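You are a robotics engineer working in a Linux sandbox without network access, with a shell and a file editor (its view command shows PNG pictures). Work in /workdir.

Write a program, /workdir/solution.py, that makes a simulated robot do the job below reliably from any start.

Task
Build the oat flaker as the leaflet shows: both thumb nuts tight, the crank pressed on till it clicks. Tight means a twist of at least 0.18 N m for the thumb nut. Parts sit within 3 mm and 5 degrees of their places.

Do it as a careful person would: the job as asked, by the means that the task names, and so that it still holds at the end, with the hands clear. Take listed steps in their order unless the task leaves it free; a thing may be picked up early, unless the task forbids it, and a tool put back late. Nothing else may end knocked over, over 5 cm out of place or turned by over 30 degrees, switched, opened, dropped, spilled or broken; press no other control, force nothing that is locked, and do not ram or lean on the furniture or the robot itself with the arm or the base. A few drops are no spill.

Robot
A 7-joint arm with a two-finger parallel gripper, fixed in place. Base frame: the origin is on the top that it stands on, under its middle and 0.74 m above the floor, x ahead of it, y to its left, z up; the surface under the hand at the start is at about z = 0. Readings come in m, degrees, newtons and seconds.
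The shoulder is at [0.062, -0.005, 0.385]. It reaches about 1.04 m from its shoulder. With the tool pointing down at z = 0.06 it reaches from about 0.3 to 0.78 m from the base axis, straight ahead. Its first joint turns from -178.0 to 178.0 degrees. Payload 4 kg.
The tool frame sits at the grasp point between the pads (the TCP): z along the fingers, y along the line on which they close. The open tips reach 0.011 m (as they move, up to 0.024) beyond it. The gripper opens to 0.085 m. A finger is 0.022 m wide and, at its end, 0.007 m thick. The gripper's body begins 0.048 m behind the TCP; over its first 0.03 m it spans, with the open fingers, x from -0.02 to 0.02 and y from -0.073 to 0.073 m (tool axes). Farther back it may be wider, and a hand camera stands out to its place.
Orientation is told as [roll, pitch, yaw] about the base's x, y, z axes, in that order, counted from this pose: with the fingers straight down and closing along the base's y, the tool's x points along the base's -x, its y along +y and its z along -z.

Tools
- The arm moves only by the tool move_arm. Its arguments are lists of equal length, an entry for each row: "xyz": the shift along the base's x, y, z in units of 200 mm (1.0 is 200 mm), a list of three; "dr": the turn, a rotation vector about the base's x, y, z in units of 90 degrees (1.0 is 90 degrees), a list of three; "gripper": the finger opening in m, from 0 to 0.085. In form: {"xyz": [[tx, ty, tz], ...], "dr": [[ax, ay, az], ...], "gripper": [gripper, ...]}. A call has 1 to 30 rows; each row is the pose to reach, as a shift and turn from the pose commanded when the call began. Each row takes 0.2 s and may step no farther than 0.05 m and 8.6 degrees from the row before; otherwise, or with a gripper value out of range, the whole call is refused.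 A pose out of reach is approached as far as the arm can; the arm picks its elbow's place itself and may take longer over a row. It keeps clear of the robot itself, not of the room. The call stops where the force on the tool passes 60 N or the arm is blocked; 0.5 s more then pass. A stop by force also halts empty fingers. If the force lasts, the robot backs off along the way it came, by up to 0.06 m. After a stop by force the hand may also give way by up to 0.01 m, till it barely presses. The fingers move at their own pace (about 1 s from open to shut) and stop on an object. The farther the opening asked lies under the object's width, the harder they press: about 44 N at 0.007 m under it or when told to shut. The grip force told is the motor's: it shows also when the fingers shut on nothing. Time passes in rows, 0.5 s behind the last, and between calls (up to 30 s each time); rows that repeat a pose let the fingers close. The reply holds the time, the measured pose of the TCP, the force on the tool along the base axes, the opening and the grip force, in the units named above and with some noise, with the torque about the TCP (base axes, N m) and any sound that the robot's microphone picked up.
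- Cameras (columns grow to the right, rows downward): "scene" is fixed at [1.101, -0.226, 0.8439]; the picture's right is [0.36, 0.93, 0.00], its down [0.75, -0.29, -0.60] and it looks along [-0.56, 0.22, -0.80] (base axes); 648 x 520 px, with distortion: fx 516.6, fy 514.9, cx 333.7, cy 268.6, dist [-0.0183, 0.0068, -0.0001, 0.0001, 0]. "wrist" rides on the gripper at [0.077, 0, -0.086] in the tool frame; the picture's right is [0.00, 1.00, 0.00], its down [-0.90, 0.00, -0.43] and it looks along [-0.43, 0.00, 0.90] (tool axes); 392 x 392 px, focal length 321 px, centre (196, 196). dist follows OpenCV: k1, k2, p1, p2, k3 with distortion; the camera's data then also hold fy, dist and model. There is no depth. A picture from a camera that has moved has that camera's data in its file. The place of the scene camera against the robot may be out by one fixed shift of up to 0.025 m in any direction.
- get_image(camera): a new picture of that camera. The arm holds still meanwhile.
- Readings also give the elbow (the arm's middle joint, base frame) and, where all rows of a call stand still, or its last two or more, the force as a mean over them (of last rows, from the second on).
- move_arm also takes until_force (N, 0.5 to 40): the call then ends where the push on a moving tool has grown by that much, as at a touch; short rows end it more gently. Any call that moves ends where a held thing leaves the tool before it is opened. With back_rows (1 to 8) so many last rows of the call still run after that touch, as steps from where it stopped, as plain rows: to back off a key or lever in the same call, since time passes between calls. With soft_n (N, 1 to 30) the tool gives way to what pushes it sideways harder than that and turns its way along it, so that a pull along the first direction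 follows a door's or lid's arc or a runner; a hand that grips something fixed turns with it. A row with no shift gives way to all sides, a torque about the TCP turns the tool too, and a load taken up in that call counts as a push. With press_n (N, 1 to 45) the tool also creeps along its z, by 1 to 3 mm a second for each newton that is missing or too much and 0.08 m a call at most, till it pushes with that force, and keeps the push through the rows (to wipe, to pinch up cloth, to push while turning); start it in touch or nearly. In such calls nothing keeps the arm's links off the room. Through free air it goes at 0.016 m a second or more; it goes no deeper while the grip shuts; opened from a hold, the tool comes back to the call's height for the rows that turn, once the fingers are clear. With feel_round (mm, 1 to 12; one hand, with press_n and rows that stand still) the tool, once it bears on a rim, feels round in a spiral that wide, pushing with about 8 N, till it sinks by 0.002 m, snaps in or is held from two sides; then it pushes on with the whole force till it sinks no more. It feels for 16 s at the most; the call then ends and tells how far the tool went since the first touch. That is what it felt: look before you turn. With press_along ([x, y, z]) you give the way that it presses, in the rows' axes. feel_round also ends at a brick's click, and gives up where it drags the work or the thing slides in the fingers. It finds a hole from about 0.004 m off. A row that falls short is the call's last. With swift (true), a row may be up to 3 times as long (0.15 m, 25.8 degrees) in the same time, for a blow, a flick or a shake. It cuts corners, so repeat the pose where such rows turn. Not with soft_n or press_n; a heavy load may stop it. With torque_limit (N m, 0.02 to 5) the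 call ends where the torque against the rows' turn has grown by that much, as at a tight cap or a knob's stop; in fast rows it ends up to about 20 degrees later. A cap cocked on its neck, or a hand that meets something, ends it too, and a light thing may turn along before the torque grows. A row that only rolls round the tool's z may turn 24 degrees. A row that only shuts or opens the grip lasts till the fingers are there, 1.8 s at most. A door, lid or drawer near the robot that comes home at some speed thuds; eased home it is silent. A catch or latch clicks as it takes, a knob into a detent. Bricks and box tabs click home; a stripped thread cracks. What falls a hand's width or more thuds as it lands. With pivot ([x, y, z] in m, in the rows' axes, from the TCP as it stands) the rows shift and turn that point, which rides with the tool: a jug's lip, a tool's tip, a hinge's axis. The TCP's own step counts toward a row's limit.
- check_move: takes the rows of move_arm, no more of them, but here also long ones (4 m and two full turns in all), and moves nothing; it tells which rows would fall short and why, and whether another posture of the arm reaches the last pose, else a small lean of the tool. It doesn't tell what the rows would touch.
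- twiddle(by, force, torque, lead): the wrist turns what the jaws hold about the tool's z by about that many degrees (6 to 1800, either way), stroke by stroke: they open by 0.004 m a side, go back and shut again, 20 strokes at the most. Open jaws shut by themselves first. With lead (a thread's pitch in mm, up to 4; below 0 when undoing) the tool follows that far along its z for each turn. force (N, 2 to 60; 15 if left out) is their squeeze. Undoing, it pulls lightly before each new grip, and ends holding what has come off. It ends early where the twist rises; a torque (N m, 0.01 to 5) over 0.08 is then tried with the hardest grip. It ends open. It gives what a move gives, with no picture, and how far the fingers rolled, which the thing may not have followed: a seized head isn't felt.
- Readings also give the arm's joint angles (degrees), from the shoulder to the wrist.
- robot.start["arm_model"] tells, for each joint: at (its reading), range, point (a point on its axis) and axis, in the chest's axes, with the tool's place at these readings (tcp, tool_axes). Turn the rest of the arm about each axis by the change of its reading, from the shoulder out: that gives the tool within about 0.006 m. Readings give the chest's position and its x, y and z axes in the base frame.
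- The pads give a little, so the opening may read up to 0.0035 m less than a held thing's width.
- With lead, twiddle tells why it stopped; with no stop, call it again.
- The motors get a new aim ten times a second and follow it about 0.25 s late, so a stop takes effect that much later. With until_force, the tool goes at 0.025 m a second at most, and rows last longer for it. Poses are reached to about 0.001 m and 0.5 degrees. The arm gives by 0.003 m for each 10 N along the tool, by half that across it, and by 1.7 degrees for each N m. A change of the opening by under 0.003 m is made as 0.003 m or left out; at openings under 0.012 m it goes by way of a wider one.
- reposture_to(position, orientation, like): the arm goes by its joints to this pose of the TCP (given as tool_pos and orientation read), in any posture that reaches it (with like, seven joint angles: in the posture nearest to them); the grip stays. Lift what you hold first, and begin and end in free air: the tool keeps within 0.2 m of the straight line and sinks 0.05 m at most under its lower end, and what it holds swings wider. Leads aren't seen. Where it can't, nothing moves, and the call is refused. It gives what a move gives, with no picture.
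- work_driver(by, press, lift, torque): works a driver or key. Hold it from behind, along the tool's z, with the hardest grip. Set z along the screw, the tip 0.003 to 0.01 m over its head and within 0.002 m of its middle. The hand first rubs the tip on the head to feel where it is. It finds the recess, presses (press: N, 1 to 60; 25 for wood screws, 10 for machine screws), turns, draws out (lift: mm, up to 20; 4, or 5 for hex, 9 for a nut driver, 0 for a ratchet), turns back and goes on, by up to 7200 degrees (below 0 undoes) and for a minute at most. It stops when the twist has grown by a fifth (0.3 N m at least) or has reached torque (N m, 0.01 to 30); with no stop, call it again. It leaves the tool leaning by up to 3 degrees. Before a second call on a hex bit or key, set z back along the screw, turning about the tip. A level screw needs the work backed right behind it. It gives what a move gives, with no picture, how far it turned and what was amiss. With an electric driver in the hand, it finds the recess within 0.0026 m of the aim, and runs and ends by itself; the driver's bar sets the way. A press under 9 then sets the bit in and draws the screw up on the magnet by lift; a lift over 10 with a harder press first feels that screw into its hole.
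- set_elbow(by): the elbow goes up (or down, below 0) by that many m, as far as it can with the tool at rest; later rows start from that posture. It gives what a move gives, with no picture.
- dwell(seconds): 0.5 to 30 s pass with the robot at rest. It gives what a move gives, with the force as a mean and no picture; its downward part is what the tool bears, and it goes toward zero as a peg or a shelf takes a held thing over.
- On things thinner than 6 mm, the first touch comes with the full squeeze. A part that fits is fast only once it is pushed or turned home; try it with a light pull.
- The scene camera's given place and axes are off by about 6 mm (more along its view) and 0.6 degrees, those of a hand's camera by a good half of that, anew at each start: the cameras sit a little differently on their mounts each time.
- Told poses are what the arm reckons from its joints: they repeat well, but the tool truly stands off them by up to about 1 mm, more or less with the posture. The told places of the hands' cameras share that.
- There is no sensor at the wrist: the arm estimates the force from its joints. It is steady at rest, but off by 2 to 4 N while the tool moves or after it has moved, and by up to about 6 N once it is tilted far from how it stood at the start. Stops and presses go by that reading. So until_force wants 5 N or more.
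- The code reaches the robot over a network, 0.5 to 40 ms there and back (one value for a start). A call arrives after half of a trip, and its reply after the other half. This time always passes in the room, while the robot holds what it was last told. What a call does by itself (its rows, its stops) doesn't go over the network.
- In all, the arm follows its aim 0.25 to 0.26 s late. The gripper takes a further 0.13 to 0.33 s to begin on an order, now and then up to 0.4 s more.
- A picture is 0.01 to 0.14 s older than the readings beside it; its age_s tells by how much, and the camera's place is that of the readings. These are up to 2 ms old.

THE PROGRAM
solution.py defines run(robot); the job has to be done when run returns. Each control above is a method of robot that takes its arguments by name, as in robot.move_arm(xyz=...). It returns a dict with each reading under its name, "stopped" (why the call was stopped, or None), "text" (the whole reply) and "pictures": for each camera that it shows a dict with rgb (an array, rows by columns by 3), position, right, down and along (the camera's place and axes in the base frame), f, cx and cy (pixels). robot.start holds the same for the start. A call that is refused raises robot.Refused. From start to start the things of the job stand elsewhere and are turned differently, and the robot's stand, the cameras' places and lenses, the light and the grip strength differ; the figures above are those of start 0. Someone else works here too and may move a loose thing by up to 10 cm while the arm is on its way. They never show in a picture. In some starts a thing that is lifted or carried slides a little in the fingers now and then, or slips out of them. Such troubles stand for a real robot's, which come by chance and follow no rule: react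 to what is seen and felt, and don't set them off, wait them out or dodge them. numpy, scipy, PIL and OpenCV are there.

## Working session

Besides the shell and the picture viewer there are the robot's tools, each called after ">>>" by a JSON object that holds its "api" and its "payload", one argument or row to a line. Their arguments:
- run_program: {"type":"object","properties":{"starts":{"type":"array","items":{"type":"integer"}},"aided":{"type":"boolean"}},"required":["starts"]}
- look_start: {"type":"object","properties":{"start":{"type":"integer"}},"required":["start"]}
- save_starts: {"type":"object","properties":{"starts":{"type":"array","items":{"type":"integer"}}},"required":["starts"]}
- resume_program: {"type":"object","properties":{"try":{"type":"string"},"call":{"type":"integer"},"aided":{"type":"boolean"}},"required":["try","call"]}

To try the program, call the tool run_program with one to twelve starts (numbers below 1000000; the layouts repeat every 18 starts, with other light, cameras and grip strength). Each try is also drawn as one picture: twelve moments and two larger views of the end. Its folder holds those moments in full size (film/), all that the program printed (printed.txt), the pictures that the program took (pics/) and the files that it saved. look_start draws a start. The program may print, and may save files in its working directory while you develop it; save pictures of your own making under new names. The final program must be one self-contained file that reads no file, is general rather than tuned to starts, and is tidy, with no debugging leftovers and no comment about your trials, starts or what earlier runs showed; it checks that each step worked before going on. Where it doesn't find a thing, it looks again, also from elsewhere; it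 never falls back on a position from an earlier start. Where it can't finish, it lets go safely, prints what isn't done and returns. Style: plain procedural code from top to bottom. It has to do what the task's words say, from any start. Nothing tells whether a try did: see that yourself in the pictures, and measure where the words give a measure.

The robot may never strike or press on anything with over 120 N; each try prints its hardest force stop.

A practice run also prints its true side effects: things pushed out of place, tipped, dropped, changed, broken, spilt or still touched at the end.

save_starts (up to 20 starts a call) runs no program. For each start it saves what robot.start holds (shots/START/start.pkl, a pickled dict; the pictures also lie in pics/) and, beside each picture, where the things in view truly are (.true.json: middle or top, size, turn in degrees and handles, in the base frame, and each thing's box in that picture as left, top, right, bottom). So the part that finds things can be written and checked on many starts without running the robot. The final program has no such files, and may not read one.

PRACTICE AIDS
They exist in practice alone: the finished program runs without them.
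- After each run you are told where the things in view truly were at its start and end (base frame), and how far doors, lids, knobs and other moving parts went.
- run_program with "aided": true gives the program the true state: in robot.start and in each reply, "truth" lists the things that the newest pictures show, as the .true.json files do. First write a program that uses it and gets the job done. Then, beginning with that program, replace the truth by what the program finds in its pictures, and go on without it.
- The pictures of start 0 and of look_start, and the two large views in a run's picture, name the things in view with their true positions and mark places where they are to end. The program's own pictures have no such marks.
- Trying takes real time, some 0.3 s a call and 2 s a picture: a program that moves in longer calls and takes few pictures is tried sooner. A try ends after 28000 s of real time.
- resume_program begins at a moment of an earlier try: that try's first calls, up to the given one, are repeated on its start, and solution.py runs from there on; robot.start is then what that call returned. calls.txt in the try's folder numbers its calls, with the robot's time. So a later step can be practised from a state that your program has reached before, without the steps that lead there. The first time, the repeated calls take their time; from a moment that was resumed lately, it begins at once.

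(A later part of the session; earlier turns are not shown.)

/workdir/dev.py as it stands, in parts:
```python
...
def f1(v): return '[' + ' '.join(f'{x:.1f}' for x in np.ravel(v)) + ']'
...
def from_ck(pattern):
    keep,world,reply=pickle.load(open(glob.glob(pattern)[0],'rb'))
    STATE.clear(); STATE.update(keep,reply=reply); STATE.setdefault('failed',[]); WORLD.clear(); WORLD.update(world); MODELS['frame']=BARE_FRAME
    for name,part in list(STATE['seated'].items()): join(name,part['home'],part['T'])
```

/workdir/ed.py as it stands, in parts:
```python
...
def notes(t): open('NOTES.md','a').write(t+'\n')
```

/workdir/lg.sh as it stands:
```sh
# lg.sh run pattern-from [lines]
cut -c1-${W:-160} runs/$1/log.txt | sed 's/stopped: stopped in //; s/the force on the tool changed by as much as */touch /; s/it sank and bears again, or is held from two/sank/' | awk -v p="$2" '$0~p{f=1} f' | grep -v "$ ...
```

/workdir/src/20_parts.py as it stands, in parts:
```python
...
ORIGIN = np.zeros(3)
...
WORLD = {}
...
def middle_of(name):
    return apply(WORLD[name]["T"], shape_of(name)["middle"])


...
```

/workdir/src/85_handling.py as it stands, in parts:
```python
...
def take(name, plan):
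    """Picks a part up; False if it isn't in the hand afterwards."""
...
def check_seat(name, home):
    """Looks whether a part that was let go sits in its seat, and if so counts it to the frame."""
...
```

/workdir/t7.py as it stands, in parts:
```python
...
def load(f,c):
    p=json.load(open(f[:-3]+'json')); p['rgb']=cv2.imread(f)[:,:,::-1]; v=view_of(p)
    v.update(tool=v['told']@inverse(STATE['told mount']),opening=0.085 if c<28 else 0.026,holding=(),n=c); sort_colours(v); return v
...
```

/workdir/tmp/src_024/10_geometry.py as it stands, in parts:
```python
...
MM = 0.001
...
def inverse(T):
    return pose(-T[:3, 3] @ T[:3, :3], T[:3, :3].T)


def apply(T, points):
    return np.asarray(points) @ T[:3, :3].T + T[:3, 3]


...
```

```bash
cd /workdir && ls runs/025_start5 runs/025_start5/pics | head -30; python - <<'E'
import pickle,numpy as np,cv2
S=[]
with open('runs/025_start5/snaps.pkl','rb') as f:
    while True:
        try:S.append(pickle.load(f))
        except EOFError:break
ims=[s['pic']['rgb'] for s in S if s['n'] in (296,298,320,322,326,344,350,359)]
print([s['n'] for s in S if s['n']>294])
while len(ims)%4: ims.append(ims[0]*0)
cv2.imwrite('tmp/a.jpg',np.vstack([np.hstack(ims[i:i+4]) for i in range(0,len(ims),4)])[:,:,::-1])
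E
```

```text
runs/025_start5:
calls.txt
ck_0023_scoop.pkl
ck_0146_bearing1.pkl
ck_0177_bearing2.pkl
ck_0206_idleroller.pkl
ck_0235_driveroller.pkl
ck_0262_keeper1.pkl
ck_0294_keeper2.pkl
d0036_1_grip.jpg
d0041_2_grip.jpg
d0109_3_grip.jpg
d0113_4_grip.jpg
d0129_5_grip.jpg
d0132_6_grip.jpg
d0132_7_frame.jpg
d0136_8_grip.jpg
d0136_9_frame.jpg
d0146_0_seat.jpg
d0146_1_seat.jpg
d0161_2_grip.jpg
d0163_3_grip.jpg
d0163_4_frame.jpg
d0166_5_grip.jpg
d0166_6_frame.jpg
d0177_7_seat.jpg
d0177_8_seat.jpg
d0191_9_grip.jpg
d0193_0_grip.jpg
d0193_1_frame.jpg
[296, 298, 306, 308, 310, 312, 319, 322, 326, 334, 336, 338, 341, 344, 350, 355, 357, 359, 367, 369, 371, 373, 375, 383, 385, 388]
```

View /workdir/tmp/a.jpg

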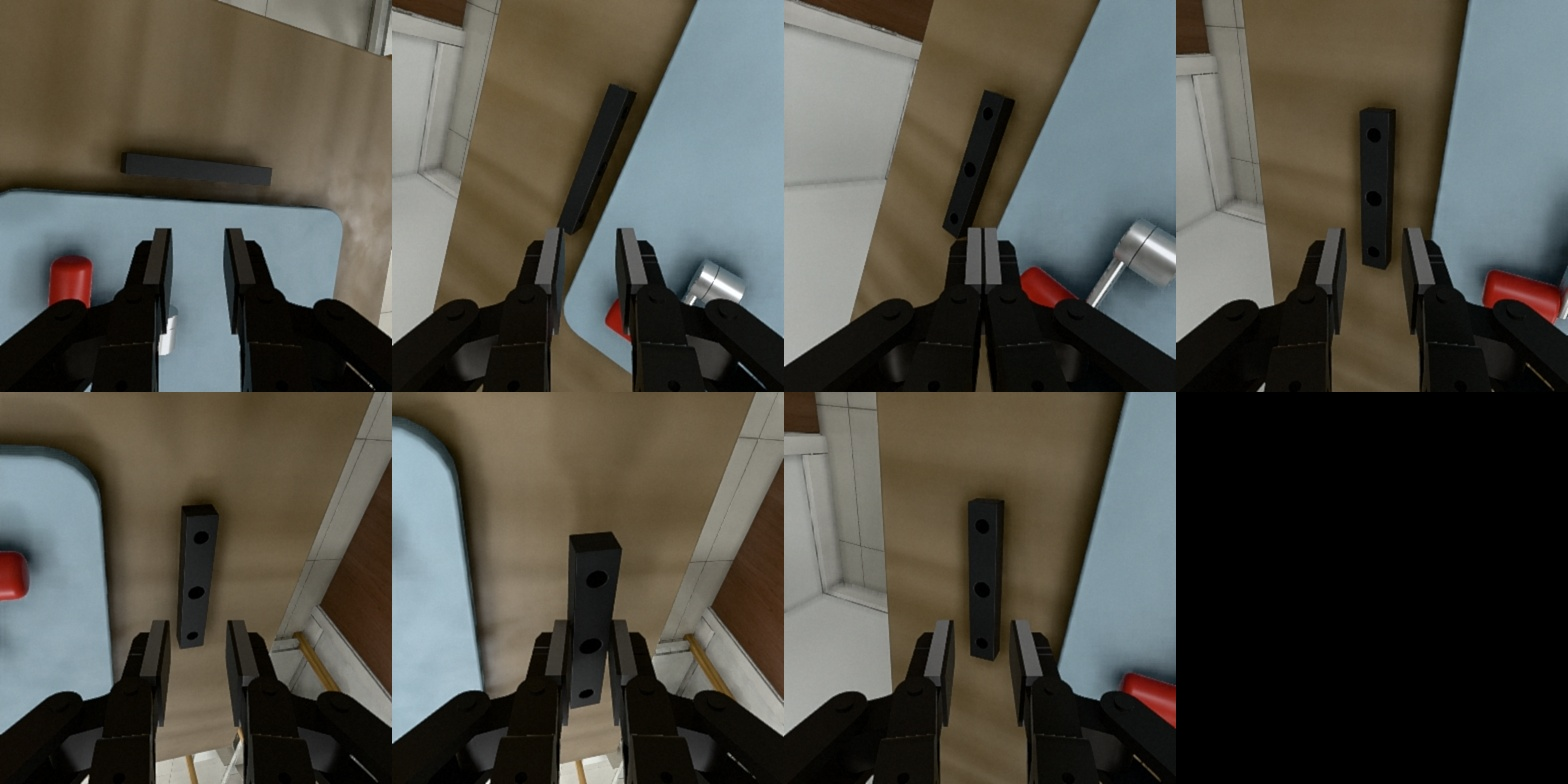

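```bash
cd /workdir && python - <<'E'
from ed import *
notes("025 findings: rolled grips do NOT self-straighten (15deg: stays skewed in pads, 22deg: far finger misses keeper) -> drag far parts nearer instead")
E
cat ed.py t4.py both.sh dev.py; for r in 024_start12 025_start3 025_start0; do echo == $r; grep -A3 "plan \(bearing\|keeper\)" runs/$r/log.txt | grep "plan\|grip q\|take" | cut -c1-150; done
```

```text
def sub(p,a,b,n=1):
    s=open(p).read(); assert s.count(a)>=1,(p,a[:60]); open(p,'w').write(s.replace(a,b) if n==0 else s.replace(a,b,n))
def between(p,a,b,new):
    s=open(p).read(); i=s.index(a); j=s.index(b,i) if b else len(s); open(p,'w').write(s[:i]+new+s[j:])
def notes(t): open('NOTES.md','a').write(t+'\n')
exec(open('dev.py').read())
import sys
F0=MODELS['frame']
ORDER=['scoop','bearing 1','bearing 2','idle roller','drive roller','keeper 1','keeper 2','bridge','nut 1','nut 2','hopper','lid','crank']
if 0 in eval(sys.argv[1]):
  for k in MAIN_COLOUR:
    if k!='frame': t0=time.time(); print(k,len(grips_of(k)['G']),f'{time.time()-t0:.1f}s',end='; ')
  print()
for i in eval(sys.argv[1]):
    connect(FakeRobot(pickle.load(open(f'shots/{i}/start.pkl','rb')))); m,W=pickle.load(open(f'tmp/w{i}.pkl','rb')); WORLD.update(W); STATE['seated']={}; MODELS['frame']=F0
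    msg=''; t0=time.time()
    for n in ORDER:
        if n not in WORLD: msg+=f' {n}?'; continue
        kind=WORLD[n]['kind']; seats=seats_for(kind); t1=time.time()
        p=plan_for(n)
        if p is None: msg+=f' **{n} NONE r={np.linalg.norm(middle_of(n)):.2f}**'
        else: msg+=f" {n[:3]}{p['cost']:.0f}"+(f"x{p['transfers']}" if p['transfers']>1 else '')+f"[{p['hold']['width']*1e3:.0f},{angle(p['take']['tool'][:3,2],-Z):.0f},{angle(p['leave']['tool'][:3,2],-Z):.0f}]"
        if time.time()-t1>8: msg+=f'({time.time()-t1:.0f}s)'
        home=(p['leave']['seat'] if p and p['leave']['seat'] else seats[0])['home']
        join(n,home,home)
    print(i,f'{time.time()-t0:.0f}s',msg,flush=True)
(timeout 570 python $1 'range(0,18,2)' > tmp/o1 2>&1 & timeout 570 python $1 'range(1,18,2)' > tmp/o2 2>&1; wait); cat tmp/o1 tmp/o2
import os,glob,pickle,json,time
os.environ['OMP_NUM_THREADS']='1'; os.environ['OPENBLAS_NUM_THREADS']='1'
for _f in sorted(glob.glob('/workdir/src/*.py')): exec(compile(open(_f).read(),_f,'exec'))
class FakeRobot:
    def __init__(s,start): s.start=start
def truth_of(i):
    t={}
    for j in (i%18,i%18+18):
        for c in ('scene','wrist'):
            for k,x in enumerate(json.load(open(f'/workdir/shots/{j}/pics/000_{c}.true.json'))['things']):
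                if not any(y['name']==x['name'] and np.abs(np.array(y['centre'])-x['centre']).max()<0.004 for y in t.values()): t[len(t)]=x
    if i%18==8: t[99]=dict(name='flaker board',centre=[0.468,0.1,0.011],yaw=44,tilt=0)
    return list(t.values())
def data_of(i):
    f={0:'009_start18',12:'009_start30'}.get(i, f'010_start{i}' if i<9 else f'011_start{i}')
    d=pickle.load(open(f'/workdir/runs/{f}/data.pkl','rb'))
    for v in d['survey']+d['frame']+[v for _,vs in d['close'] for v in vs]:
        if v: v['rgb']=v['rgb'].astype(np.float32); v['tone']=16*np.sqrt(v['rgb']+10); v['holding']=()
    connect(FakeRobot(d['start'])); STATE['mount']=STATE['told mount']=d['mount']
    put('board','board',d['board'])
    for v in d['survey']+d['frame']+[v for _,vs in d['close'] for v in vs]: sort_colours(v)
    return d
def tile(ims,n,path):
    ims=[np.clip(i,0,255).astype(np.uint8) for i in ims]
    while len(ims)%n: ims.append(ims[0]*0)
    cv2.imwrite(path,np.vstack([np.hstack(ims[i:i+n]) for i in range(0,len(ims),n)])[:,:,::-1])

KIND={'flaker frame':'frame','flake scoop':'scoop','bearing bar':'bearing','keeper bar':'keeper','drive roller':'drive roller','idle roller':'idle roller','bridge plate':'bridge','hopper':'hopper','hopper lid':'lid','thumb nut':'nut','crank handle':'crank','flaker board':'board','flaker leaflet':'leaflet'}
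def truth_pose(t):
    k=KIND[t['name']]; R=spin(Z,t['yaw'])
    if k=='crank': R=R@spin(Z,-90)@spin(X,90)
    if 'roller' in k: R=R@spin(Z,90)
    if k=='board': return pose((*t['centre'][:2],0),R)
    return pose(np.array(t['centre'])-R@MODELS[k]['middle'],R)
def draw(view,things=None,K=1,skipself=True):
    im=cv2.resize(np.clip(view['rgb'],0,255).astype(np.uint8),None,fx=K,fy=K,interpolation=cv2.INTER_CUBIC)
    for name,th in (things or WORLD).items():
        if th['kind'] in ('table','stand','rest','cradle'): continue
        sh=MODELS[th['kind']]; idx,c=outline(sh,th['T'],view,(name,id(sh)))
        for u in (pixels(view,apply(th['T'],sh['point'][idx]))+0.5)*K-0.5: cv2.circle(im,tuple(int(round(x)) for x in u),0 if K<2 else 1,(255,0,255),-1)
    return im

def classes(v):
    C=np.array([(255,120,0),(255,255,0),(0,200,0),(255,0,0),(200,200,200),(0,80,80),(200,0,200),(20,40,110)],float)
    return np.einsum('chw,ck->hwk',v['colours'].reshape(8,392,392),C).clip(0,255)

def snaps_of(run):
    out=[]
    with open(f'/workdir/runs/{run}/snaps.pkl','rb') as f:
        while True:
            try: out.append(pickle.load(f))
            except EOFError: return out
def restore(s, mount=None):
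    """view and world as at that snap"""
    if 'arm' not in STATE: connect(FakeRobot(pickle.load(open('/workdir/shots/15/start.pkl','rb'))))
    WORLD.clear(); WORLD.update({n:dict(t) for n,t in s['world'].items()}); MODELS['frame']=BARE_FRAME; STATE['seated']={}
    for n,p in s['seated'].items(): join(n,p['home'],p['T'])
    STATE.update(held=s['held'] and dict(s['held']),mount=s['mount'] if mount is None else mount); STATE['told mount']=s['told mount']
    v=view_of(s['pic']); v.update(tool=s['tool'],opening=s['opening'],holding=())
    if s['held']: v['holding']=((MODELS[s['held']['kind']],s['tool']@s['held']['grip']),)
    sort_colours(v); return v
def f1(v): return '[' + ' '.join(f'{x:.1f}' for x in np.ravel(v)) + ']'
def at(T, w=0.03, q=None):
    q = postures(T)[0][0] if q is None else q
    STATE['reply']=dict(STATE['reply'],tool_pos=T[:3,3],orientation=Rotation.from_matrix(T[:3,:3]@TOOL_DOWN).as_euler('xyz',degrees=True),**{'joint angles':np.degrees(q)},width=w); STATE['aim']=T; return q
def from_ck(pattern):
    keep,world,reply=pickle.load(open(glob.glob(pattern)[0],'rb'))
    STATE.clear(); STATE.update(keep,reply=reply); STATE.setdefault('failed',[]); WORLD.clear(); WORLD.update(world); MODELS['frame']=BARE_FRAME
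    for name,part in list(STATE['seated'].items()): join(name,part['home'],part['T'])
== 024_start12
172s #82   plan bearing 1 cost 9.0 x1 w16 G[0.0 17.1 27.6] dir[0.0 -7.1 -7.1] tilts 45,45 open 30 4s
186s #86   take bearing 1 False w 0.03 F 0.2
192s #90   plan bearing 1 cost 16.8 x2 w16 G[0.0 23.1 -2.9] dir[0.0 -8.7 5.0] tilts 60,30 open 30 11s
220s #99    grip q=0.46 turn[-0.0 -16.4 0.0] shift[-2.9 -0.1 3.2] ERR[4.1 1.1 13.8] tilt 164/0
220s #99   take bearing 1 True w 0.016 F 43.8
238s #111   plan bearing 1 cost 19.6 x2 w21 G[20.4 6.2 10.5] dir[-8.7 5.0 0.0] tilts 30,60 open 35 13s
262s #119    grip q=0.83 turn[-0.0 0.1 -0.0] shift[0.3 -0.2 -0.0] ERR[0.2 2.2 -0.2] tilt 90/90
262s #119   take bearing 1 True w 0.0208 F 43.9
285s #131   plan bearing 1 cost 9.7 x1 w16 G[0.0 -5.1 23.9] dir[0.0 8.7 -5.0] tilts 30,60 open 30 3s
306s #140    grip q=0.90 turn[-0.0 0.0 -0.0] shift[-0.5 -0.2 -0.0] ERR[0.7 1.1 1.1] tilt 89/90
306s #140   take bearing 1 True w 0.016 F 44.1
333s #157   plan bearing 1 cost 9.9 x1 w16 G[0.0 -5.1 23.9] dir[0.0 8.7 -5.0] tilts 30,60 open 30 4s
353s #166    grip q=0.86 turn[-0.0 0.0 -0.0] shift[0.2 -0.2 -0.0] ERR[1.4 0.7 0.3] tilt 90/90
353s #166   take bearing 1 True w 0.016 F 43.4
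381s #183   plan bearing 1 cost 9.9 x1 w16 G[0.0 -5.1 23.9] dir[0.0 8.7 -5.0] tilts 30,60 open 30 5s
401s #192    grip q=0.90 turn[-0.0 0.0 -0.0] shift[0.2 -0.2 -0.0] ERR[0.6 0.5 0.9] tilt 90/90
401s #192   take bearing 1 True w 0.016 F 43.7
446s #216   plan bearing 2 cost 19.0 x2 w21 G[20.4 -11.8 10.5] dir[-8.7 5.0 0.0] tilts 30,60 open 29 7s
472s #226    grip q=0.82 turn[-0.0 -0.0 -0.0] shift[-0.3 -0.3 0.0] ERR[0.9 1.6 -1.0] tilt 90/90
472s #226   take bearing 2 True w 0.0208 F 44.2
496s #239   plan bearing 2 cost 10.5 x1 w16 G[0.0 23.1 23.9] dir[0.0 -8.7 -5.0] tilts 30,60 open 30 5s
519s #248    grip q=0.87 turn[-0.0 0.0 -0.0] shift[-0.6 -0.2 -0.0] ERR[0.4 1.7 0.8] tilt 90/90
519s #248   take bearing 2 True w 0.016 F 43.5
560s #267   plan bearing 2 cost 8.8 x1 w16 G[0.0 17.1 27.6] dir[0.0 -7.1 -7.1] tilts 45,45 open 30 2s
581s #277    grip q=0.85 turn[-0.0 -0.0 -0.0] shift[0.3 -0.1 0.0] ERR[0.5 2.2 0.6] tilt 90/90
581s #277   take bearing 2 True w 0.016 F 43.9
713s #358   plan keeper 1 cost 6.9 x1 w16 G[0.0 0.0 32.7] dir[0.0 0.0 -10.0] tilts 0,0 open 30 8s
736s #367    grip q=0.85 turn[-0.0 0.0 0.1] shift[0.7 -0.2 -0.0] ERR[-0.6 1.3 -0.4] tilt 1/0
736s #367   take keeper 1 True w 0.016 F 43.7
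770s #389   plan keeper 2 cost 7.0 x1 w16 G[0.0 0.0 32.7] dir[0.0 0.0 -10.0] tilts 1,0 open 30 5s
792s #397    grip q=0.84 turn[-0.0 0.0 0.1] shift[0.9 -0.2 0.0] ERR[-0.4 0.8 -0.7] tilt 1/0
792s #397   take keeper 2 True w 0.016 F 44.2
== 025_start3
158s #74   plan bearing 1 cost 5.1 x1 w16 G[0.0 0.0 34.7] dir[0.0 0.0 -10.0] tilts 0,0 open 30 3s
178s #82    grip q=0.83 turn[0.0 0.0 0.0] shift[1.2 -0.1 -0.0] ERR[-2.2 -0.5 -0.9] tilt 0/0
178s #82   take bearing 1 True w 0.016 F 25.8
204s #101   plan bearing 2 cost 17.4 x2 w21 G[18.8 36.8 10.5] dir[-7.1 -7.1 0.0] tilts 45,45 open 35 7s
227s #110    grip q=0.91 turn[0.0 -0.1 0.0] shift[0.5 -0.1 -0.0] ERR[-1.5 0.9 0.8] tilt 90/90
227s #110   take bearing 2 True w 0.0212 F 26.1
248s #125   plan bearing 2 cost 9.2 x1 w16 G[0.0 -5.1 23.9] dir[0.0 8.7 -5.0] tilts 30,60 open 30 2s
265s #135    grip q=0.47 turn[-0.0 0.0 -0.0] shift[-0.4 -0.1 0.0] ERR[0.4 -0.8 -1.7] tilt 90/90
265s #135   take bearing 2 True w 0.016 F 25.5
410s #215   plan keeper 1 cost 6.8 x1 w16 G[0.0 -0.0 -20.7] dir[0.0 0.0 10.0] tilts 0,0 open 30 7s
430s #223    grip q=0.80 turn[-0.0 0.0 -0.1] shift[-0.3 -0.1 -0.0] ERR[-0.4 -1.3 -0.3] tilt 180/0
430s #223   take keeper 1 True w 0.016 F 25.8
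467s #247   plan keeper 2 cost 8.1 x1 w16 G[0.0 18.0 32.7] dir[0.0 0.0 -10.0] tilts 0,0 open 30 4s
484s #256    grip q=0.78 turn[-0.0 -0.0 0.1] shift[0.9 -0.1 -0.0] ERR[-0.7 -0.8 -0.3] tilt 1/1
484s #256   take keeper 2 True w 0.016 F 25.8
== 025_start0
176s #84   plan bearing 1 cost 5.2 x1 w16 G[0.0 0.0 34.7] dir[0.0 0.0 -10.0] tilts 0,0 open 30 4s
193s #92    grip q=0.85 turn[0.0 -0.0 0.0] shift[-0.7 0.1 -0.0] ERR[0.9 0.5 -0.4] tilt 0/0
193s #92   take bearing 1 True w 0.016 F 44.3
238s #113   plan bearing 2 cost 18.6 x2 w21 G[18.8 -18.8 10.5] dir[-7.1 7.1 0.0] tilts 45,45 open 35 12s
267s #123    grip q=0.88 turn[0.0 -0.0 0.0] shift[-0.3 0.0 -0.0] ERR[-0.7 1.4 -0.8] tilt 90/90
267s #123   take bearing 2 True w 0.0207 F 44.1
288s #137   plan bearing 2 cost 10.8 x1 w16 G[0.0 -18.9 29.4] dir[0.0 7.1 -7.1] tilts 45,45 open 30 5s
316s #148    grip q=0.76 turn[0.0 0.0 0.0] shift[-0.3 0.0 -0.0] ERR[-0.5 0.5 -0.2] tilt 90/90
316s #148   take bearing 2 True w 0.016 F 43.5
440s #229   plan keeper 1 cost 7.8 x1 w16 G[0.0 -6.9 31.8] dir[0.0 2.6 -9.7] tilts 2,15 open 30 8s
460s #238    grip q=0.80 turn[-0.0 -0.0 0.1] shift[-0.3 0.0 -0.0] ERR[1.8 0.2 0.7] tilt 15/15
460s #238   take keeper 1 True w 0.016 F 43.3
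495s #258   plan keeper 2 cost 8.1 x1 w16 G[0.0 6.9 -19.8] dir[0.0 -2.6 9.7] tilts 15,15 open 30 5s
515s #267    grip q=0.87 turn[-0.0 -0.0 0.2] shift[-0.2 0.1 0.0] ERR[1.0 -1.9 -0.4] tilt 179/0
515s #267   take keeper 2 True w 0.016 F 43.6
```

```bash
cd /workdir && for r in runs/025_start*; do echo $r $(grep -c "drag" $r/log.txt) drags, $(grep -c "take.*False" $r/log.txt) failed takes, $(grep -c "bring_to_seat False" $r/log.txt) failed seats, $(grep -c "check_seat.*False" $r/log.txt) failed checks, $(grep -c "travel failed" $r/log.txt) travel, $(grep -c "snap" $r/log.txt) snaps,  $(grep -c "screw_down True" $r/log.txt) tight $(grep -c "screw_down False" $r/log.txt) notight $(tail -1 $r/log.txt | cut -d' ' -f1); done; grep -B3 -A12 "plan keeper . None" runs/025_start13/log.txt | cut -c1-150; python - <<'E'
exec(open('dev.py').read())
from_ck('runs/025_start5/ck_0294*')
B=inverse(WORLD['board']['T'])
print(f1(1e3*apply(B,middle_of('keeper 2'))), f1(10*B[:3,:3]@WORLD['keeper 2']['T'][:3,1]), 'robot',f1(1e3*apply(B,ORIGIN)))
for p in ([387,745,6],[353.7,765.7,6],[352,799,6]): print(f1(1e3*apply(B,np.array(p)*MM)))
E
```

```text
runs/025_start0 0 drags, 0 failed takes, 0 failed seats, 0 failed checks, 0 travel, 1 snaps, 2 tight 0 notight 1327s
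runs/025_start1 0 drags, 0 failed takes, 0 failed seats, 0 failed checks, 0 travel, 1 snaps, 2 tight 0 notight 1179s
runs/025_start10 0 drags, 0 failed takes, 2 failed seats, 0 failed checks, 1 travel, 0 snaps, 0 tight 0 notight 646s
runs/025_start11 0 drags, 0 failed takes, 0 failed seats, 0 failed checks, 0 travel, 1 snaps, 2 tight 0 notight 1349s
runs/025_start13 2 drags, 2 failed takes, 1 failed seats, 0 failed checks, 1 travel, 1 snaps, 2 tight 0 notight 1514s
runs/025_start16 0 drags, 1 failed takes, 0 failed seats, 1 failed checks, 0 travel, 0 snaps, 1 tight 1 notight 1478s
runs/025_start2 0 drags, 2 failed takes, 2 failed seats, 1 failed checks, 2 travel, 1 snaps, 2 tight 0 notight 1672s
runs/025_start3 0 drags, 1 failed takes, 0 failed seats, 0 failed checks, 0 travel, 1 snaps, 2 tight 0 notight 1414s
runs/025_start5 4 drags, 5 failed takes, 1 failed seats, 0 failed checks, 1 travel, 0 snaps, 0 tight 0 notight 803s
runs/025_start6 0 drags, 2 failed takes, 1 failed seats, 2 failed checks, 0 travel, 1 snaps, 2 tight 0 notight 1467s
runs/025_start7 0 drags, 2 failed takes, 2 failed seats, 0 failed checks, 2 travel, 1 snaps, 2 tight 0 notight 1475s
runs/025_start8 0 drags, 1 failed takes, 1 failed seats, 0 failed checks, 1 travel, 1 snaps, 2 tight 0 notight 1455s
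460s #242   take keeper 2 False w 0.0239 F 0.1
465s #246    recognise keeper 2 q=0.86 ('[628.0 -317.6 6.1]', 'up [-0.0 -0.0 10.0]')
465s #246   locate keeper 2 True turn[83.6 -83.0 -0.4] shift[3.1 1.3 -14.2] ERR[-2.0 -0.6 0.1] tilt 0/0
465s #246   plan keeper 2 None 9s
478s #249    move_arm stopped: stopped in row 18: the force on the tool changed by as much as F [-1.2, 0.1, 3.2] w 0.0 {}
482s #249    feel left 2.0 F [-1.2 0.1 3.2]
482s #250    move_arm stopped: None F [-3.6, 1.2, 8.5] w 0.0 {}
482s #250      moved (tool axes) [1.4 0.0 -0.3]
484s #251    move_arm stopped: None F [-2.0, 3.8, 10.0] w 0.0 {}
484s #251      moved (tool axes) [28.0 27.0 0.2]
488s #252   drag True
492s #256    recognise keeper 2 q=0.96 ('[629.4 -350.0 6.2]', 'up [-0.0 -0.0 10.0]')
492s #256   locate keeper 2 True turn[0.0 -0.0 -0.3] shift[1.4 -0.4 0.1] ERR[-1.6 -0.0 0.2] tilt 0/0
492s #256   plan keeper 2 cost 6.8 x1 w16 G[0.0 -0.0 -20.7] dir[0.0 0.0 10.0] tilts 0,0 open 30 3s
503s #261    feel left 1.0 F [-1.8 1.7 2.0]
506s #264    grip q=0.88 turn[-0.0 -0.0 -0.0] shift[0.4 0.2 -0.0] ERR[-1.9 0.1 -0.1] tilt 180/0
[451.7 4.1 6.5] [-0.1 10.0 -0.0] robot [-301.1 399.4 0.0]
[444.0 12.6 6.0]
[464.7 45.9 6.0]
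[498.0 47.6 6.0]
```

```bash
cd /workdir && W=200 V="get_image\|let_go\|feel left [01]" bash lg.sh 025_start2 "INSTALL scoop" 12;  W=200 V="get_image\|let_go\|zzzz" bash lg.sh 025_start2 "INSTALL crank" 60; grep -n "frame True\|measure_frame" runs/025_start2/log.txt | cut -c1-130 | awk 'NR%3==0'
```

```text
43s #24 INSTALL scoop
81s #29    recognise scoop q=0.93 ('[808.6 -388.9 32.0]', 'up [-0.0 0.0 10.0]')
81s #29   locate scoop True turn[-2.2 -0.5 -0.1] shift[-0.6 0.2 -0.4] ERR[-0.4 1.1 0.0] tilt 0/0
81s #29   plan scoop cost 11.3 x2 w2 G[-0.3 41.6 49.4] dir[-5.0 0.0 -8.7] tilts 30,30 open 16 2s
103s #40    grip q=0.95 turn[0.0 -0.0 -0.0] shift[0.3 0.1 -0.0] ERR[-0.5 0.4 -0.6] tilt 0/0
103s #40   take scoop True w 0.0029 F 24.2
117s #46    grip q=0.81 turn[0.0 0.0 -0.0] shift[0.8 -0.0 -0.0] ERR[0.2 -0.8 -1.9] tilt 0/3
119s #49    move_arm row 8: touch F [1.2, -0.4, -0.9] w 0.0029 {}
121s #49    feel left 4.0 F [1.2 -0.4 -0.9]
124s #51   set_down True
131s #55    recognise scoop q=0.92 ('[501.3 3.1 31.9]', 'up [0.0 0.0 10.0]')
131s #55   locate scoop True turn[-0.3 0.1 -0.3] shift[-0.0 0.4 -3.7] ERR[-0.7 0.1 -0.1] tilt 0/0
1460s #563 INSTALL crank
1470s #568    recognise crank q=0.88 ('[216.8 86.7 24.1]', 'up [-0.0 10.0 -0.0]')
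1474s #572    recognise crank q=0.76 ('[217.0 87.0 24.0]', 'up [0.0 10.0 -0.0]')
1474s #572   locate crank True turn[-5.0 2.1 -0.1] shift[-6.9 -23.4 -2.9] ERR[0.0 0.0 0.0] tilt 90/90
1474s #572   plan crank cost 16.0 x2 w20 G[4.0 20.4 5.5] dir[0.0 -9.7 -2.6] tilts 15,15 open 34 10s
1492s #577    feel left 0.2 F [0.1 0.3 -0.6]
1495s #580    grip q=0.34 turn[0.0 0.0 0.0] shift[0.0 0.0 0.0] ERR[-1.1 0.0 0.5] tilt 90/90
1497s #581    feel left 0.7 F [0.9 1.0 -0.5]
1500s #583   take crank False w 0.0344 F 0.1
1503s #587    recognise crank q=0.88 ('[217.3 87.4 24.0]', 'up [0.0 10.0 -0.0]')
1503s #587   locate crank True turn[-0.0 0.0 0.8] shift[0.4 1.0 0.0] ERR[0.3 0.4 0.0] tilt 90/90
1503s #587   plan crank cost 16.1 x2 w20 G[4.0 20.4 5.5] dir[0.0 -9.7 -2.6] tilts 15,15 open 34 10s
1528s #593    feel left 0.5 F [1.7 0.9 -1.3]
1531s #596    grip q=0.64 turn[0.0 0.0 -0.0] shift[-0.1 -0.0 0.0] ERR[0.5 -1.3 0.0] tilt 90/90
1531s #596   take crank True w 0.0199 F 28.3
1534s #598    grip q=0.70 turn[0.0 0.0 -0.0] shift[-0.1 -0.0 0.0] ERR[-0.1 -1.5 0.5] tilt 90/90
1538s #600    feel left 0.6 F [1.4 0.6 -1.0]
1540s #602   set_down True
1544s #606    recognise crank q=0.81 ('[385.6 -53.1 23.8]', 'up [-0.0 10.0 0.0]')
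1544s #606   locate crank True turn[0.0 0.0 -0.1] shift[-1.8 -0.2 0.1] ERR[-1.4 -0.1 -0.2] tilt 90/90
1544s #606   plan crank cost 11.1 x1 w20 G[7.5 20.9 -0.0] dir[-2.6 -9.7 0.0] tilts 15,20 open 34 7s
1560s #610    feel left 0.3 F [1.0 0.5 0.0]
1563s #613    grip q=0.60 turn[0.0 0.0 0.0] shift[0.8 -0.0 -0.0] ERR[-0.5 -1.2 1.1] tilt 91/90
1563s #613   take crank True w 0.0199 F 28.8
1563s #614    move_arm row 4: the held thing left the tool; the commanded  F [0.5, 0.7, -1.3] w 0.0 {}
1566s #614    travel failed
1566s #614   bring_to_seat False
1566s #614   put_aside None
1572s #619    frame True turn[0.0 -0.0 0.0] shift[-0.3 -0.7 -0.0] ERR[-0.4 -0.8 -0.4] tilt 3/3
1572s #619   locate_frame None
1583s #625    recognise crank q=0.84 ('[392.4 -95.9 24.0]', 'up [-0.0 10.0 0.0]')
1589s #629    recognise crank q=0.93 ('[392.7 -95.6 24.0]', 'up [-0.0 10.0 -0.0]')
1589s #629   locate crank True  ERR[-1.3 0.4 0.0] tilt 90/90
1589s #629   plan crank cost 11.9 x1 w20 G[7.5 20.9 -0.0] dir[-2.6 -9.7 0.0] tilts 15,20 open 34 6s
1608s #634    feel left 0.6 F [0.6 0.9 0.0]
1610s #637    grip q=0.16 turn[0.0 0.0 0.0] shift[0.0 0.0 0.0] ERR[1.8 0.5 0.6] tilt 90/90
1613s #638    feel left 0.1 F [0.6 0.7 0.1]
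1616s #640   take crank False w 0.034 F 0.0
1620s #644    recognise crank q=0.82 ('[392.4 -95.6 23.8]', 'up [0.0 10.0 -0.0]')
1620s #644   locate crank True turn[0.0 0.0 -0.1] shift[0.3 -0.0 -0.2] ERR[-0.6 -0.6 -0.2] tilt 90/90
1620s #644   plan crank cost 12.4 x1 w20 G[7.5 20.9 -0.0] dir[-2.6 -9.7 0.0] tilts 15,12 open 34 8s
1641s #650    feel left 0.2 F [1.2 0.7 -0.5]
1644s #653    grip q=0.67 turn[0.0 0.0 0.0] shift[1.3 0.0 -0.0] ERR[-0.3 -1.0 0.5] tilt 90/90
1644s #653   take crank True w 0.0199 F 28.8
1652s #656    grip q=0.57 turn[0.0 0.0 -0.0] shift[-0.0 -0.0 0.0] ERR[-0.0 0.8 -0.2] tilt 87/88
1652s #656    frame True turn[0.0 -0.0 0.0] shift[-1.6 0.0 0.1] ERR[-2.3 -0.0 -0.4] tilt 3/3
1655s #659    feel left 0.8 F [0.0 -0.3 -1.6]
1655s #660    grip q=0.61 turn[0.0 0.0 -0.0] shift[0.0 -0.0 0.0] ERR[0.1 0.5 1.0] tilt 88/88
1655s #660    frame True turn[-0.0 0.0 -0.2] shift[0.5 -0.3 -0.0] ERR[-1.9 0.3 -0.4] tilt 3/3
1659s #663    feel left 0.3 F [0.8 -0.8 -2.6]
1659s #663   bring_to_seat True
1659s #664    move_arm stopped: None F [1.2, -5.0, 0.4] w 0.0199 {'heard': 'snap'}
1660s #664    feel left 4.6 F [1.2 -5.0 0.4]
1661s #665   press_on True
1668s #671    frame True turn[0.0 -0.0 0.2] shift[0.3 -0.3 -0.0] ERR[1.1 1.4 0.1] tilt 3/3
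1668s #671   check_seat crank True turn[0.0 0.0 0.0] shift[-0.6 0.0 0.0] seen turn[-2.8 -0.4 1.2] shift[-0.6 0.1 -1.1] ERR[-0.4 0.9 0.9] tilt 87/87
1668s #671 INSTALLED crank
1672s #672    feel left 0.6 F [1.1 0.6 -1.9]
30:193s #85    frame True turn[0.0 -0.0 0.2] shift[1.0 -1.2 -0.1] ERR[1.6 0.7 -0.2] tilt 3/3
49:236s #113    frame True turn[0.0 -0.0 0.1] shift[-1.0 -0.2 0.0] ERR[-0.0 -0.9 -0.4] tilt 3/3
68:276s #142    frame True turn[0.0 -0.0 0.0] shift[0.4 -0.0 -0.0] ERR[-0.4 -0.0 0.4] tilt 3/3
86:318s #170    frame True turn[0.0 -0.0 0.0] shift[0.4 0.1 -0.0] ERR[1.7 -0.4 -0.7] tilt 3/3
104:376s #201    frame True turn[0.0 -0.0 0.0] shift[0.1 0.4 0.0] ERR[0.9 -1.4 -0.3] tilt 3/3
138:484s #238    frame True turn[0.0 -0.0 0.1] shift[-1.5 0.8 0.1] ERR[0.4 -0.6 -0.1] tilt 3/3
157:549s #277    frame True turn[0.0 -0.0 0.1] shift[0.6 0.3 -0.0] ERR[-0.6 0.0 0.3] tilt 3/3
186:643s #318    frame True turn[-0.0 0.0 -0.5] shift[-3.5 0.4 0.2] ERR[0.5 -0.1 -0.1] tilt 3/3
205:687s #345    frame True turn[0.0 -0.0 0.1] shift[0.3 -0.4 -0.0] ERR[0.5 -0.2 -0.1] tilt 3/3
224:731s #378    frame True turn[0.0 -0.0 0.2] shift[0.6 0.2 -0.0] ERR[1.0 0.8 -0.5] tilt 3/3
255:1022s #425    frame True turn[-0.1 0.0 -1.4] shift[-3.2 0.9 0.2] ERR[0.1 1.3 0.6] tilt 3/3
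297:1361s #497    frame True turn[-0.1 0.0 -1.3] shift[-3.2 0.1 0.2] ERR[-0.4 0.1 -0.7] tilt 3/3
316:1408s #529    frame True turn[0.0 -0.0 0.0] shift[0.0 -0.2 -0.0] ERR[-0.1 -0.8 -0.7] tilt 3/3
335:1460s #563    frame True turn[0.0 -0.0 0.1] shift[-0.1 -0.1 0.0] ERR[0.4 0.3 -1.0] tilt 3/3
387:1655s #660    frame True turn[-0.0 0.0 -0.2] shift[0.5 -0.3 -0.0] ERR[-1.9 0.3 -0.4] tilt 3/3
```

```bash
cd /workdir && for r in 025_start2 025_start6 025_start16 024_start4 024_start16; do echo == $r; W=170 V="zzzz" bash lg.sh $r "stock" 14 | grep -v "recognise\|plan\|grip"; done; ls runs/025_start2/*.txt runs/025_start2/*.png runs/025_start2/film | head -30
```

```text
== 025_start2
43s #24 stock None mount turn[-0.1 -0.0 -0.4] shift[5.7 -1.2 -3.2] missing []
43s #24 INSTALL scoop
81s #29   locate scoop True turn[-2.2 -0.5 -0.1] shift[-0.6 0.2 -0.4] ERR[-0.4 1.1 0.0] tilt 0/0
100s #37    feel left 0.9 F [-0.3 -0.4 -0.3]
103s #40   take scoop True w 0.0029 F 24.2
119s #49    move_arm row 8: touch F [1.2, -0.4, -0.9] w 0.0029 {}
121s #49    feel left 4.0 F [1.2 -0.4 -0.9]
124s #51   let_go None
124s #51   set_down True
== 025_start6
53s #26 stock None mount turn[0.5 -0.4 0.1] shift[-0.6 -2.5 2.5] missing ['nut 2']
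53s #26 INSTALL scoop
93s #30    feel left 0.7 F [-0.5 -0.9 -0.2]
97s #31    feel left 7.8 F [-1.4 -9.2 -1.2]
112s #43    frame True turn[-0.1 1.1 -0.5] shift[1.0 -1.9 -0.1] ERR[0.5 -0.5 -0.5] tilt 1/1
112s #43   measure_frame True
117s #47   locate scoop True turn[-0.2 1.7 0.5] shift[0.1 -0.4 -0.7] ERR[-0.2 -1.2 0.1] tilt 0/0
138s #54    feel left 0.7 F [0.9 0.7 0.2]
140s #57   take scoop True w 0.0028 F 26.1
148s #59    frame True turn[-0.0 0.0 0.0] shift[0.1 1.0 0.0] ERR[0.7 -0.4 -0.1] tilt 1/1
== 025_start16
48s #30 stock None mount turn[0.1 -0.4 -0.2] shift[2.1 2.7 -4.3] missing []
48s #30 INSTALL scoop
88s #34    feel left 1.4 F [0.4 -1.9 -0.5]
91s #35    feel left 13.0 F [-4.0 13.0 -1.6]
107s #47    frame True turn[0.3 1.5 0.1] shift[0.4 1.5 0.1] ERR[-0.3 -0.2 0.2] tilt 2/1
107s #47   measure_frame True
116s #52   locate scoop True turn[-0.7 1.8 0.8] shift[0.5 -2.9 0.3] ERR[0.4 0.6 -0.1] tilt 0/0
135s #59    feel left 0.5 F [-1.9 -1.0 -0.8]
137s #62   take scoop True w 0.0027 F 22.5
146s #69    move_arm row 9: touch F [-4.3, -1.5, -0.2] w 0.0027 {}
== 024_start4
46s #25 stock None mount turn[0.4 -0.4 0.1] shift[3.5 -4.4 -6.2] missing []
46s #25 INSTALL scoop
88s #29    feel left 0.7 F [-0.6 -0.2 -0.3]
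92s #30    feel left 10.8 F [12.8 -7.5 -1.5]
106s #42    frame True turn[-0.4 -1.5 -0.5] shift[0.3 -0.5 -0.2] ERR[0.5 -0.1 -0.1] tilt 2/2
106s #42   measure_frame True
111s #46   locate scoop True turn[-0.1 0.0 0.1] shift[-2.4 2.1 -0.1] ERR[-0.4 -0.1 -0.2] tilt 2/0
120s #49   take scoop False w 0.0159 F 0.2
124s #53   locate scoop True turn[-1.2 1.3 0.6] shift[-7.7 43.7 0.1] ERR[-0.6 0.1 -0.1] tilt 0/0
134s #58    feel left 0.5 F [-0.6 -1.3 -1.2]
== 024_start16
42s #23 stock None mount turn[0.0 -0.4 -0.1] shift[2.1 3.0 -4.7] missing []
42s #23 INSTALL scoop
79s #27    feel left 0.8 F [-0.5 -2.3 0.7]
82s #28    feel left 8.0 F [-3.1 7.4 -0.5]
96s #40    frame True turn[0.1 1.6 0.1] shift[0.4 1.4 -0.1] ERR[-0.2 0.5 -0.0] tilt 2/1
96s #40   measure_frame True
104s #44   locate scoop True turn[-0.1 -0.1 0.1] shift[-0.8 -0.1 0.1] ERR[1.0 0.0 0.7] tilt 1/0
120s #49    feel left 0.7 F [-4.2 -1.9 -0.1]
123s #52   take scoop True w 0.0027 F 23.5
130s #58    move_arm row 9: touch F [-3.3, -1.4, -0.6] w 0.0027 {}
runs/025_start2/calls.txt
runs/025_start2/film.png
runs/025_start2/log.txt
runs/025_start2/printed.txt

runs/025_start2/film:
00_0s.png
01_77s.png
02_122s.png
03_177s.png
04_248s.png
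05_343s.png
06_497s.png
07_684s.png
08_980s.png
09_1207s.png
10_1454s.png
11_1672s.png
```

```bash
cd /workdir && grep "frame True\|frame False\|locate .* True" runs/025_start2/log.txt | cut -c1-110 | awk '{print}' | grep -v "shift\[-\?[01]\.[0-9] -\?[01]\.[0-9] " ; W=200 V="get_image\|let_go\|feel left [01]\|moved" bash lg.sh 025_start2 "INSTALL keeper 1" 40 | grep -v "grip q\|recogn"
```

```text
512s #254   measure_frame True
524s #263   locate keeper 2 True turn[-0.6 -0.8 -0.1] shift[-8.3 -23.0 -0.4] ERR[0.0 0.2 -0.1] tilt 0/0
564s #287   locate keeper 2 True  ERR[-0.8 -0.5 -0.1] tilt 0/0
643s #318    frame True turn[-0.0 0.0 -0.5] shift[-3.5 0.4 0.2] ERR[0.5 -0.1 -0.1] tilt 3/3
698s #353   locate bridge True turn[-0.2 0.2 -0.1] shift[-8.9 -22.9 -0.1] ERR[-0.5 0.2 0.1] tilt 0/0
742s #386   locate nut 1 True turn[2.4 -1.1 109.6] shift[-7.8 -23.3 0.7] ERR[-1.4 1.0 0.0] tilt 0/0
1022s #425    frame True turn[-0.1 0.0 -1.4] shift[-3.2 0.9 0.2] ERR[0.1 1.3 0.6] tilt 3/3
1043s #435   locate nut 2 True turn[-3.5 0.2 -163.4] shift[-8.9 -22.6 -0.7] ERR[-0.0 1.0 -0.1] tilt 0/0
1361s #497    frame True turn[-0.1 0.0 -1.3] shift[-3.2 0.1 0.2] ERR[-0.4 0.1 -0.7] tilt 3/3
1374s #505   locate hopper True turn[-0.5 0.3 52.0] shift[-7.9 -23.5 -0.3] ERR[0.5 -0.2 0.1] tilt 0/0
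1424s #538   locate lid True turn[-0.6 -1.8 1.9] shift[-7.0 -23.6 0.3] ERR[0.1 0.1 -0.5] tilt 0/0
1474s #572   locate crank True turn[-5.0 2.1 -0.1] shift[-6.9 -23.4 -2.9] ERR[0.0 0.0 0.0] tilt 90/90
1589s #629   locate crank True  ERR[-1.3 0.4 0.0] tilt 90/90
376s #201 INSTALL keeper 1
383s #205   locate keeper 1 True turn[-0.0 0.1 -0.1] shift[0.2 0.0 0.1] ERR[-0.8 0.2 -0.2] tilt 1/0
383s #205   plan keeper 1 cost 6.7 x1 w16 G[0.0 0.0 32.7] dir[0.0 0.0 -10.0] tilts 1,3 open 30 6s
402s #214   take keeper 1 True w 0.016 F 28.4
407s #217    frame True turn[-0.0 0.0 -0.1] shift[0.3 0.8 0.0] ERR[-0.8 -0.4 0.2] tilt 3/3
410s #221    frame True turn[0.0 -0.0 0.0] shift[-0.1 0.5 0.0] ERR[-0.2 -0.5 0.2] tilt 3/3
412s #224    move_arm row 12: touch F [0.5, -1.2, 0.6] w 0.016 {}
415s #224    feel left 7.2 F [0.5 -1.2 0.6]
415s #225    move_arm stopped: None F [-4.1, -3.6, 9.0] w 0.016 {'the tool went since the first touch': [0.0006, 0.0003, -0.0002]}
432s #226    move_arm row 3: touch F [-0.5, -2.5, -0.1] w 0.016 {}
433s #226    feel left 6.6 F [-0.5 -2.5 -0.1]
433s #227    move_arm stopped: None F [-3.9, -5.0, 9.2] w 0.016 {'the tool went since the first touch': [0.0005, 0.0003, -0.0001]}
450s #228    move_arm row 3: touch F [0.1, -3.1, 0.5] w 0.016 {}
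452s #228    feel left 6.4 F [0.1 -3.1 0.5]
452s #229    move_arm stopped: None F [0.2, -1.2, 7.7] w 0.016 {'the tool went since the first touch': [-0.001, -0.0001, -0.0002]}
469s #230    move_arm row 3: touch F [-0.4, -0.6, -0.1] w 0.016 {}
470s #230    feel left 5.3 F [-0.4 -0.6 -0.1]
470s #231    move_arm row 3: sank F [0.2, 2.1, 1.3] w 0.016 {'the tool went since the first touch': [-0.0016, -0.0022, -0.0067]}
476s #232   bring_to_seat True
484s #238    frame True turn[0.0 -0.0 0.1] shift[-1.5 0.8 0.1] ERR[0.4 -0.6 -0.1] tilt 3/3
484s #238   check_seat keeper 1 True turn[0.0 0.0 0.0] shift[0.3 -0.2 0.0] seen turn[-0.2 1.9 0.1] shift[0.3 -0.2 -0.4] ERR[-0.5 0.7 -0.2] tilt 3/3
484s #238 INSTALLED keeper 1
484s #238 INSTALL keeper 2
512s #254    frame True turn[-1.6 -2.7 0.1] shift[-0.8 -1.9 0.1] ERR[-0.6 -0.5 0.2] tilt 3/3
512s #254   measure_frame True
524s #263   locate keeper 2 True turn[-0.6 -0.8 -0.1] shift[-8.3 -23.0 -0.4] ERR[0.0 0.2 -0.1] tilt 0/0
524s #263   plan keeper 2 cost 6.9 x1 w16 G[0.0 -0.0 -20.7] dir[0.0 0.0 10.0] tilts 0,3 open 30 4s
541s #271   take keeper 2 True w 0.016 F 28.1
542s #273    reposture_to stopped: the held thing left the tool; the commanded pose is now the me F [1.1, 1.9, -0.7] w 0.0 {'heard': 'thud'}
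544s #273    travel failed
544s #273   bring_to_seat False
544s #273   put_aside None
549s #277    frame True turn[0.0 -0.0 0.1] shift[0.6 0.3 -0.0] ERR[-0.6 0.0 0.3] tilt 3/3
```

View /workdir/runs/025_start2/film.png

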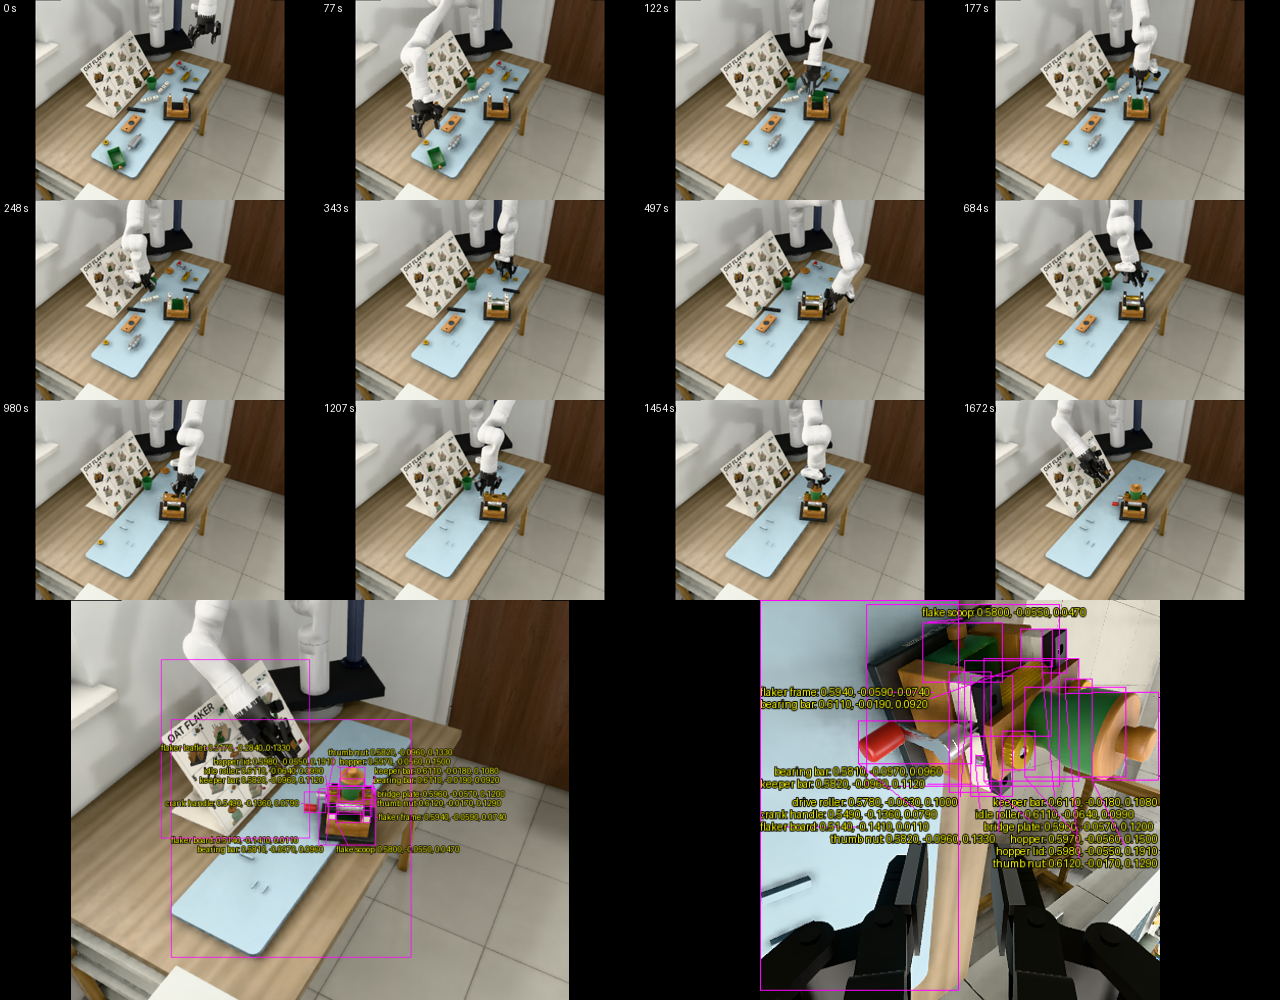

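```bash
cd /workdir && for r in runs/024_start{4,9,12,15} runs/025_start*; do echo == $r; awk '/INSTALL crank/{f=1} f' $r/log.txt | grep "first touch\|snap\|row.*force\|left the tool" | sed 's/stopped: stopped in //; s/the force on the tool changed by as much as */touch /' | cut -c1-170; done
```

```text
== runs/024_start4
1143s #451    move_arm stopped: None F [-2.0, 0.8, 0.3] w 0.02 {'heard': 'snap'}
1145s #452    move_arm row 5: touch F [-2.0, -0.1, 0.2] w 0.02 {}
== runs/024_start9
1165s #461    move_arm row 5: touch F [0.9, -2.8, 1.0] w 0.0199 {'heard': 'snap'}
== runs/024_start12
1687s #683    move_arm stopped: None F [-1.8, -0.4, -0.8] w 0.0199 {'heard': 'snap'}
1690s #684    move_arm row 4: touch F [-2.0, 0.1, -0.2] w 0.0199 {}
== runs/024_start15
1180s #453    move_arm stopped: None F [2.7, -1.7, -0.9] w 0.0201 {'heard': 'snap'}
1182s #454    move_arm row 5: touch F [0.7, -1.1, 0.4] w 0.0201 {}
== runs/025_start0
1307s #503    move_arm row 6: touch F [0.0, -0.5, 0.2] w 0.0199 {}
1309s #504    move_arm row 3: it sank and bears again, or is held from two F [2.6, -0.5, 0.8] w 0.0199 {'the tool went since the first touch': [0.0115, -0.0091, -0.0002],
1314s #506    move_arm row 4: touch F [2.8, -0.6, 1.0] w 0.0199 {}
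== runs/025_start1
1166s #460    move_arm row 5: touch F [2.4, 1.6, -0.7] w 0.0199 {'heard': 'snap'}
== runs/025_start10
== runs/025_start11
1325s #517    move_arm row 6: touch F [-0.7, -4.8, 1.0] w 0.0201 {}
1326s #518    move_arm row 3: it sank and bears again, or is held from two F [-0.1, -1.6, 0.3] w 0.0201 {'the tool went since the first touch': [-0.0057, 0.016, -0.0004],
1334s #520    move_arm row 5: touch F [-0.5, -2.4, 0.9] w 0.0201 {}
== runs/025_start13
1382s #543    reposture_to stopped: the held thing left the tool; the commanded pose is now the me F [-1.9, 1.7, 0.7] w 0.0 {}
1499s #593    move_arm row 7: touch F [-1.1, 1.8, 1.4] w 0.0201 {'heard': 'snap'}
== runs/025_start16
== runs/025_start2
1563s #614    move_arm row 4: the held thing left the tool; the commanded  F [0.5, 0.7, -1.3] w 0.0 {}
1659s #664    move_arm stopped: None F [1.2, -5.0, 0.4] w 0.0199 {'heard': 'snap'}
== runs/025_start3
1398s #541    move_arm stopped: None F [-0.1, 0.8, -2.9] w 0.0199 {'heard': 'snap'}
1400s #542    move_arm row 5: touch F [0.3, 1.0, -3.2] w 0.0199 {}
== runs/025_start5
== runs/025_start6
1438s #619    move_arm row 5: touch F [-0.1, -2.9, 0.2] w 0.0201 {}
1440s #620    move_arm row 3: it sank and bears again, or is held from two F [0.5, -1.7, 0.6] w 0.0201 {'the tool went since the first touch': [-0.0076, 0.0063, -0.0004]}
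1450s #621    move_arm row 3: touch F [1.4, -2.7, 0.4] w 0.0201 {}
1453s #623    move_arm stopped: None F [5.1, -9.9, -1.8] w 0.0201 {'heard': 'snap'}
== runs/025_start7
1406s #547    reposture_to stopped: the held thing left the tool; the commanded pose is now the me F [1.0, 2.1, -1.2] w 0.0 {'heard': 'thud'}
1459s #576    move_arm stopped: None F [3.3, -1.3, -3.8] w 0.0201 {'heard': 'snap'}
1462s #577    move_arm row 6: touch F [1.4, -0.2, -3.4] w 0.0201 {}
== runs/025_start8
1425s #565    move_arm row 5: touch F [0.2, 0.7, -1.4] w 0.0198 {}
1426s #566    move_arm row 3: it sank and bears again, or is held from two F [-0.8, 0.8, -1.3] w 0.0198 {'the tool went since the first touch': [0.0014, 0.0015, -0.0006],
1440s #568    move_arm row 4: touch F [-0.2, 0.0, 0.3] w 0.0198 {}
```

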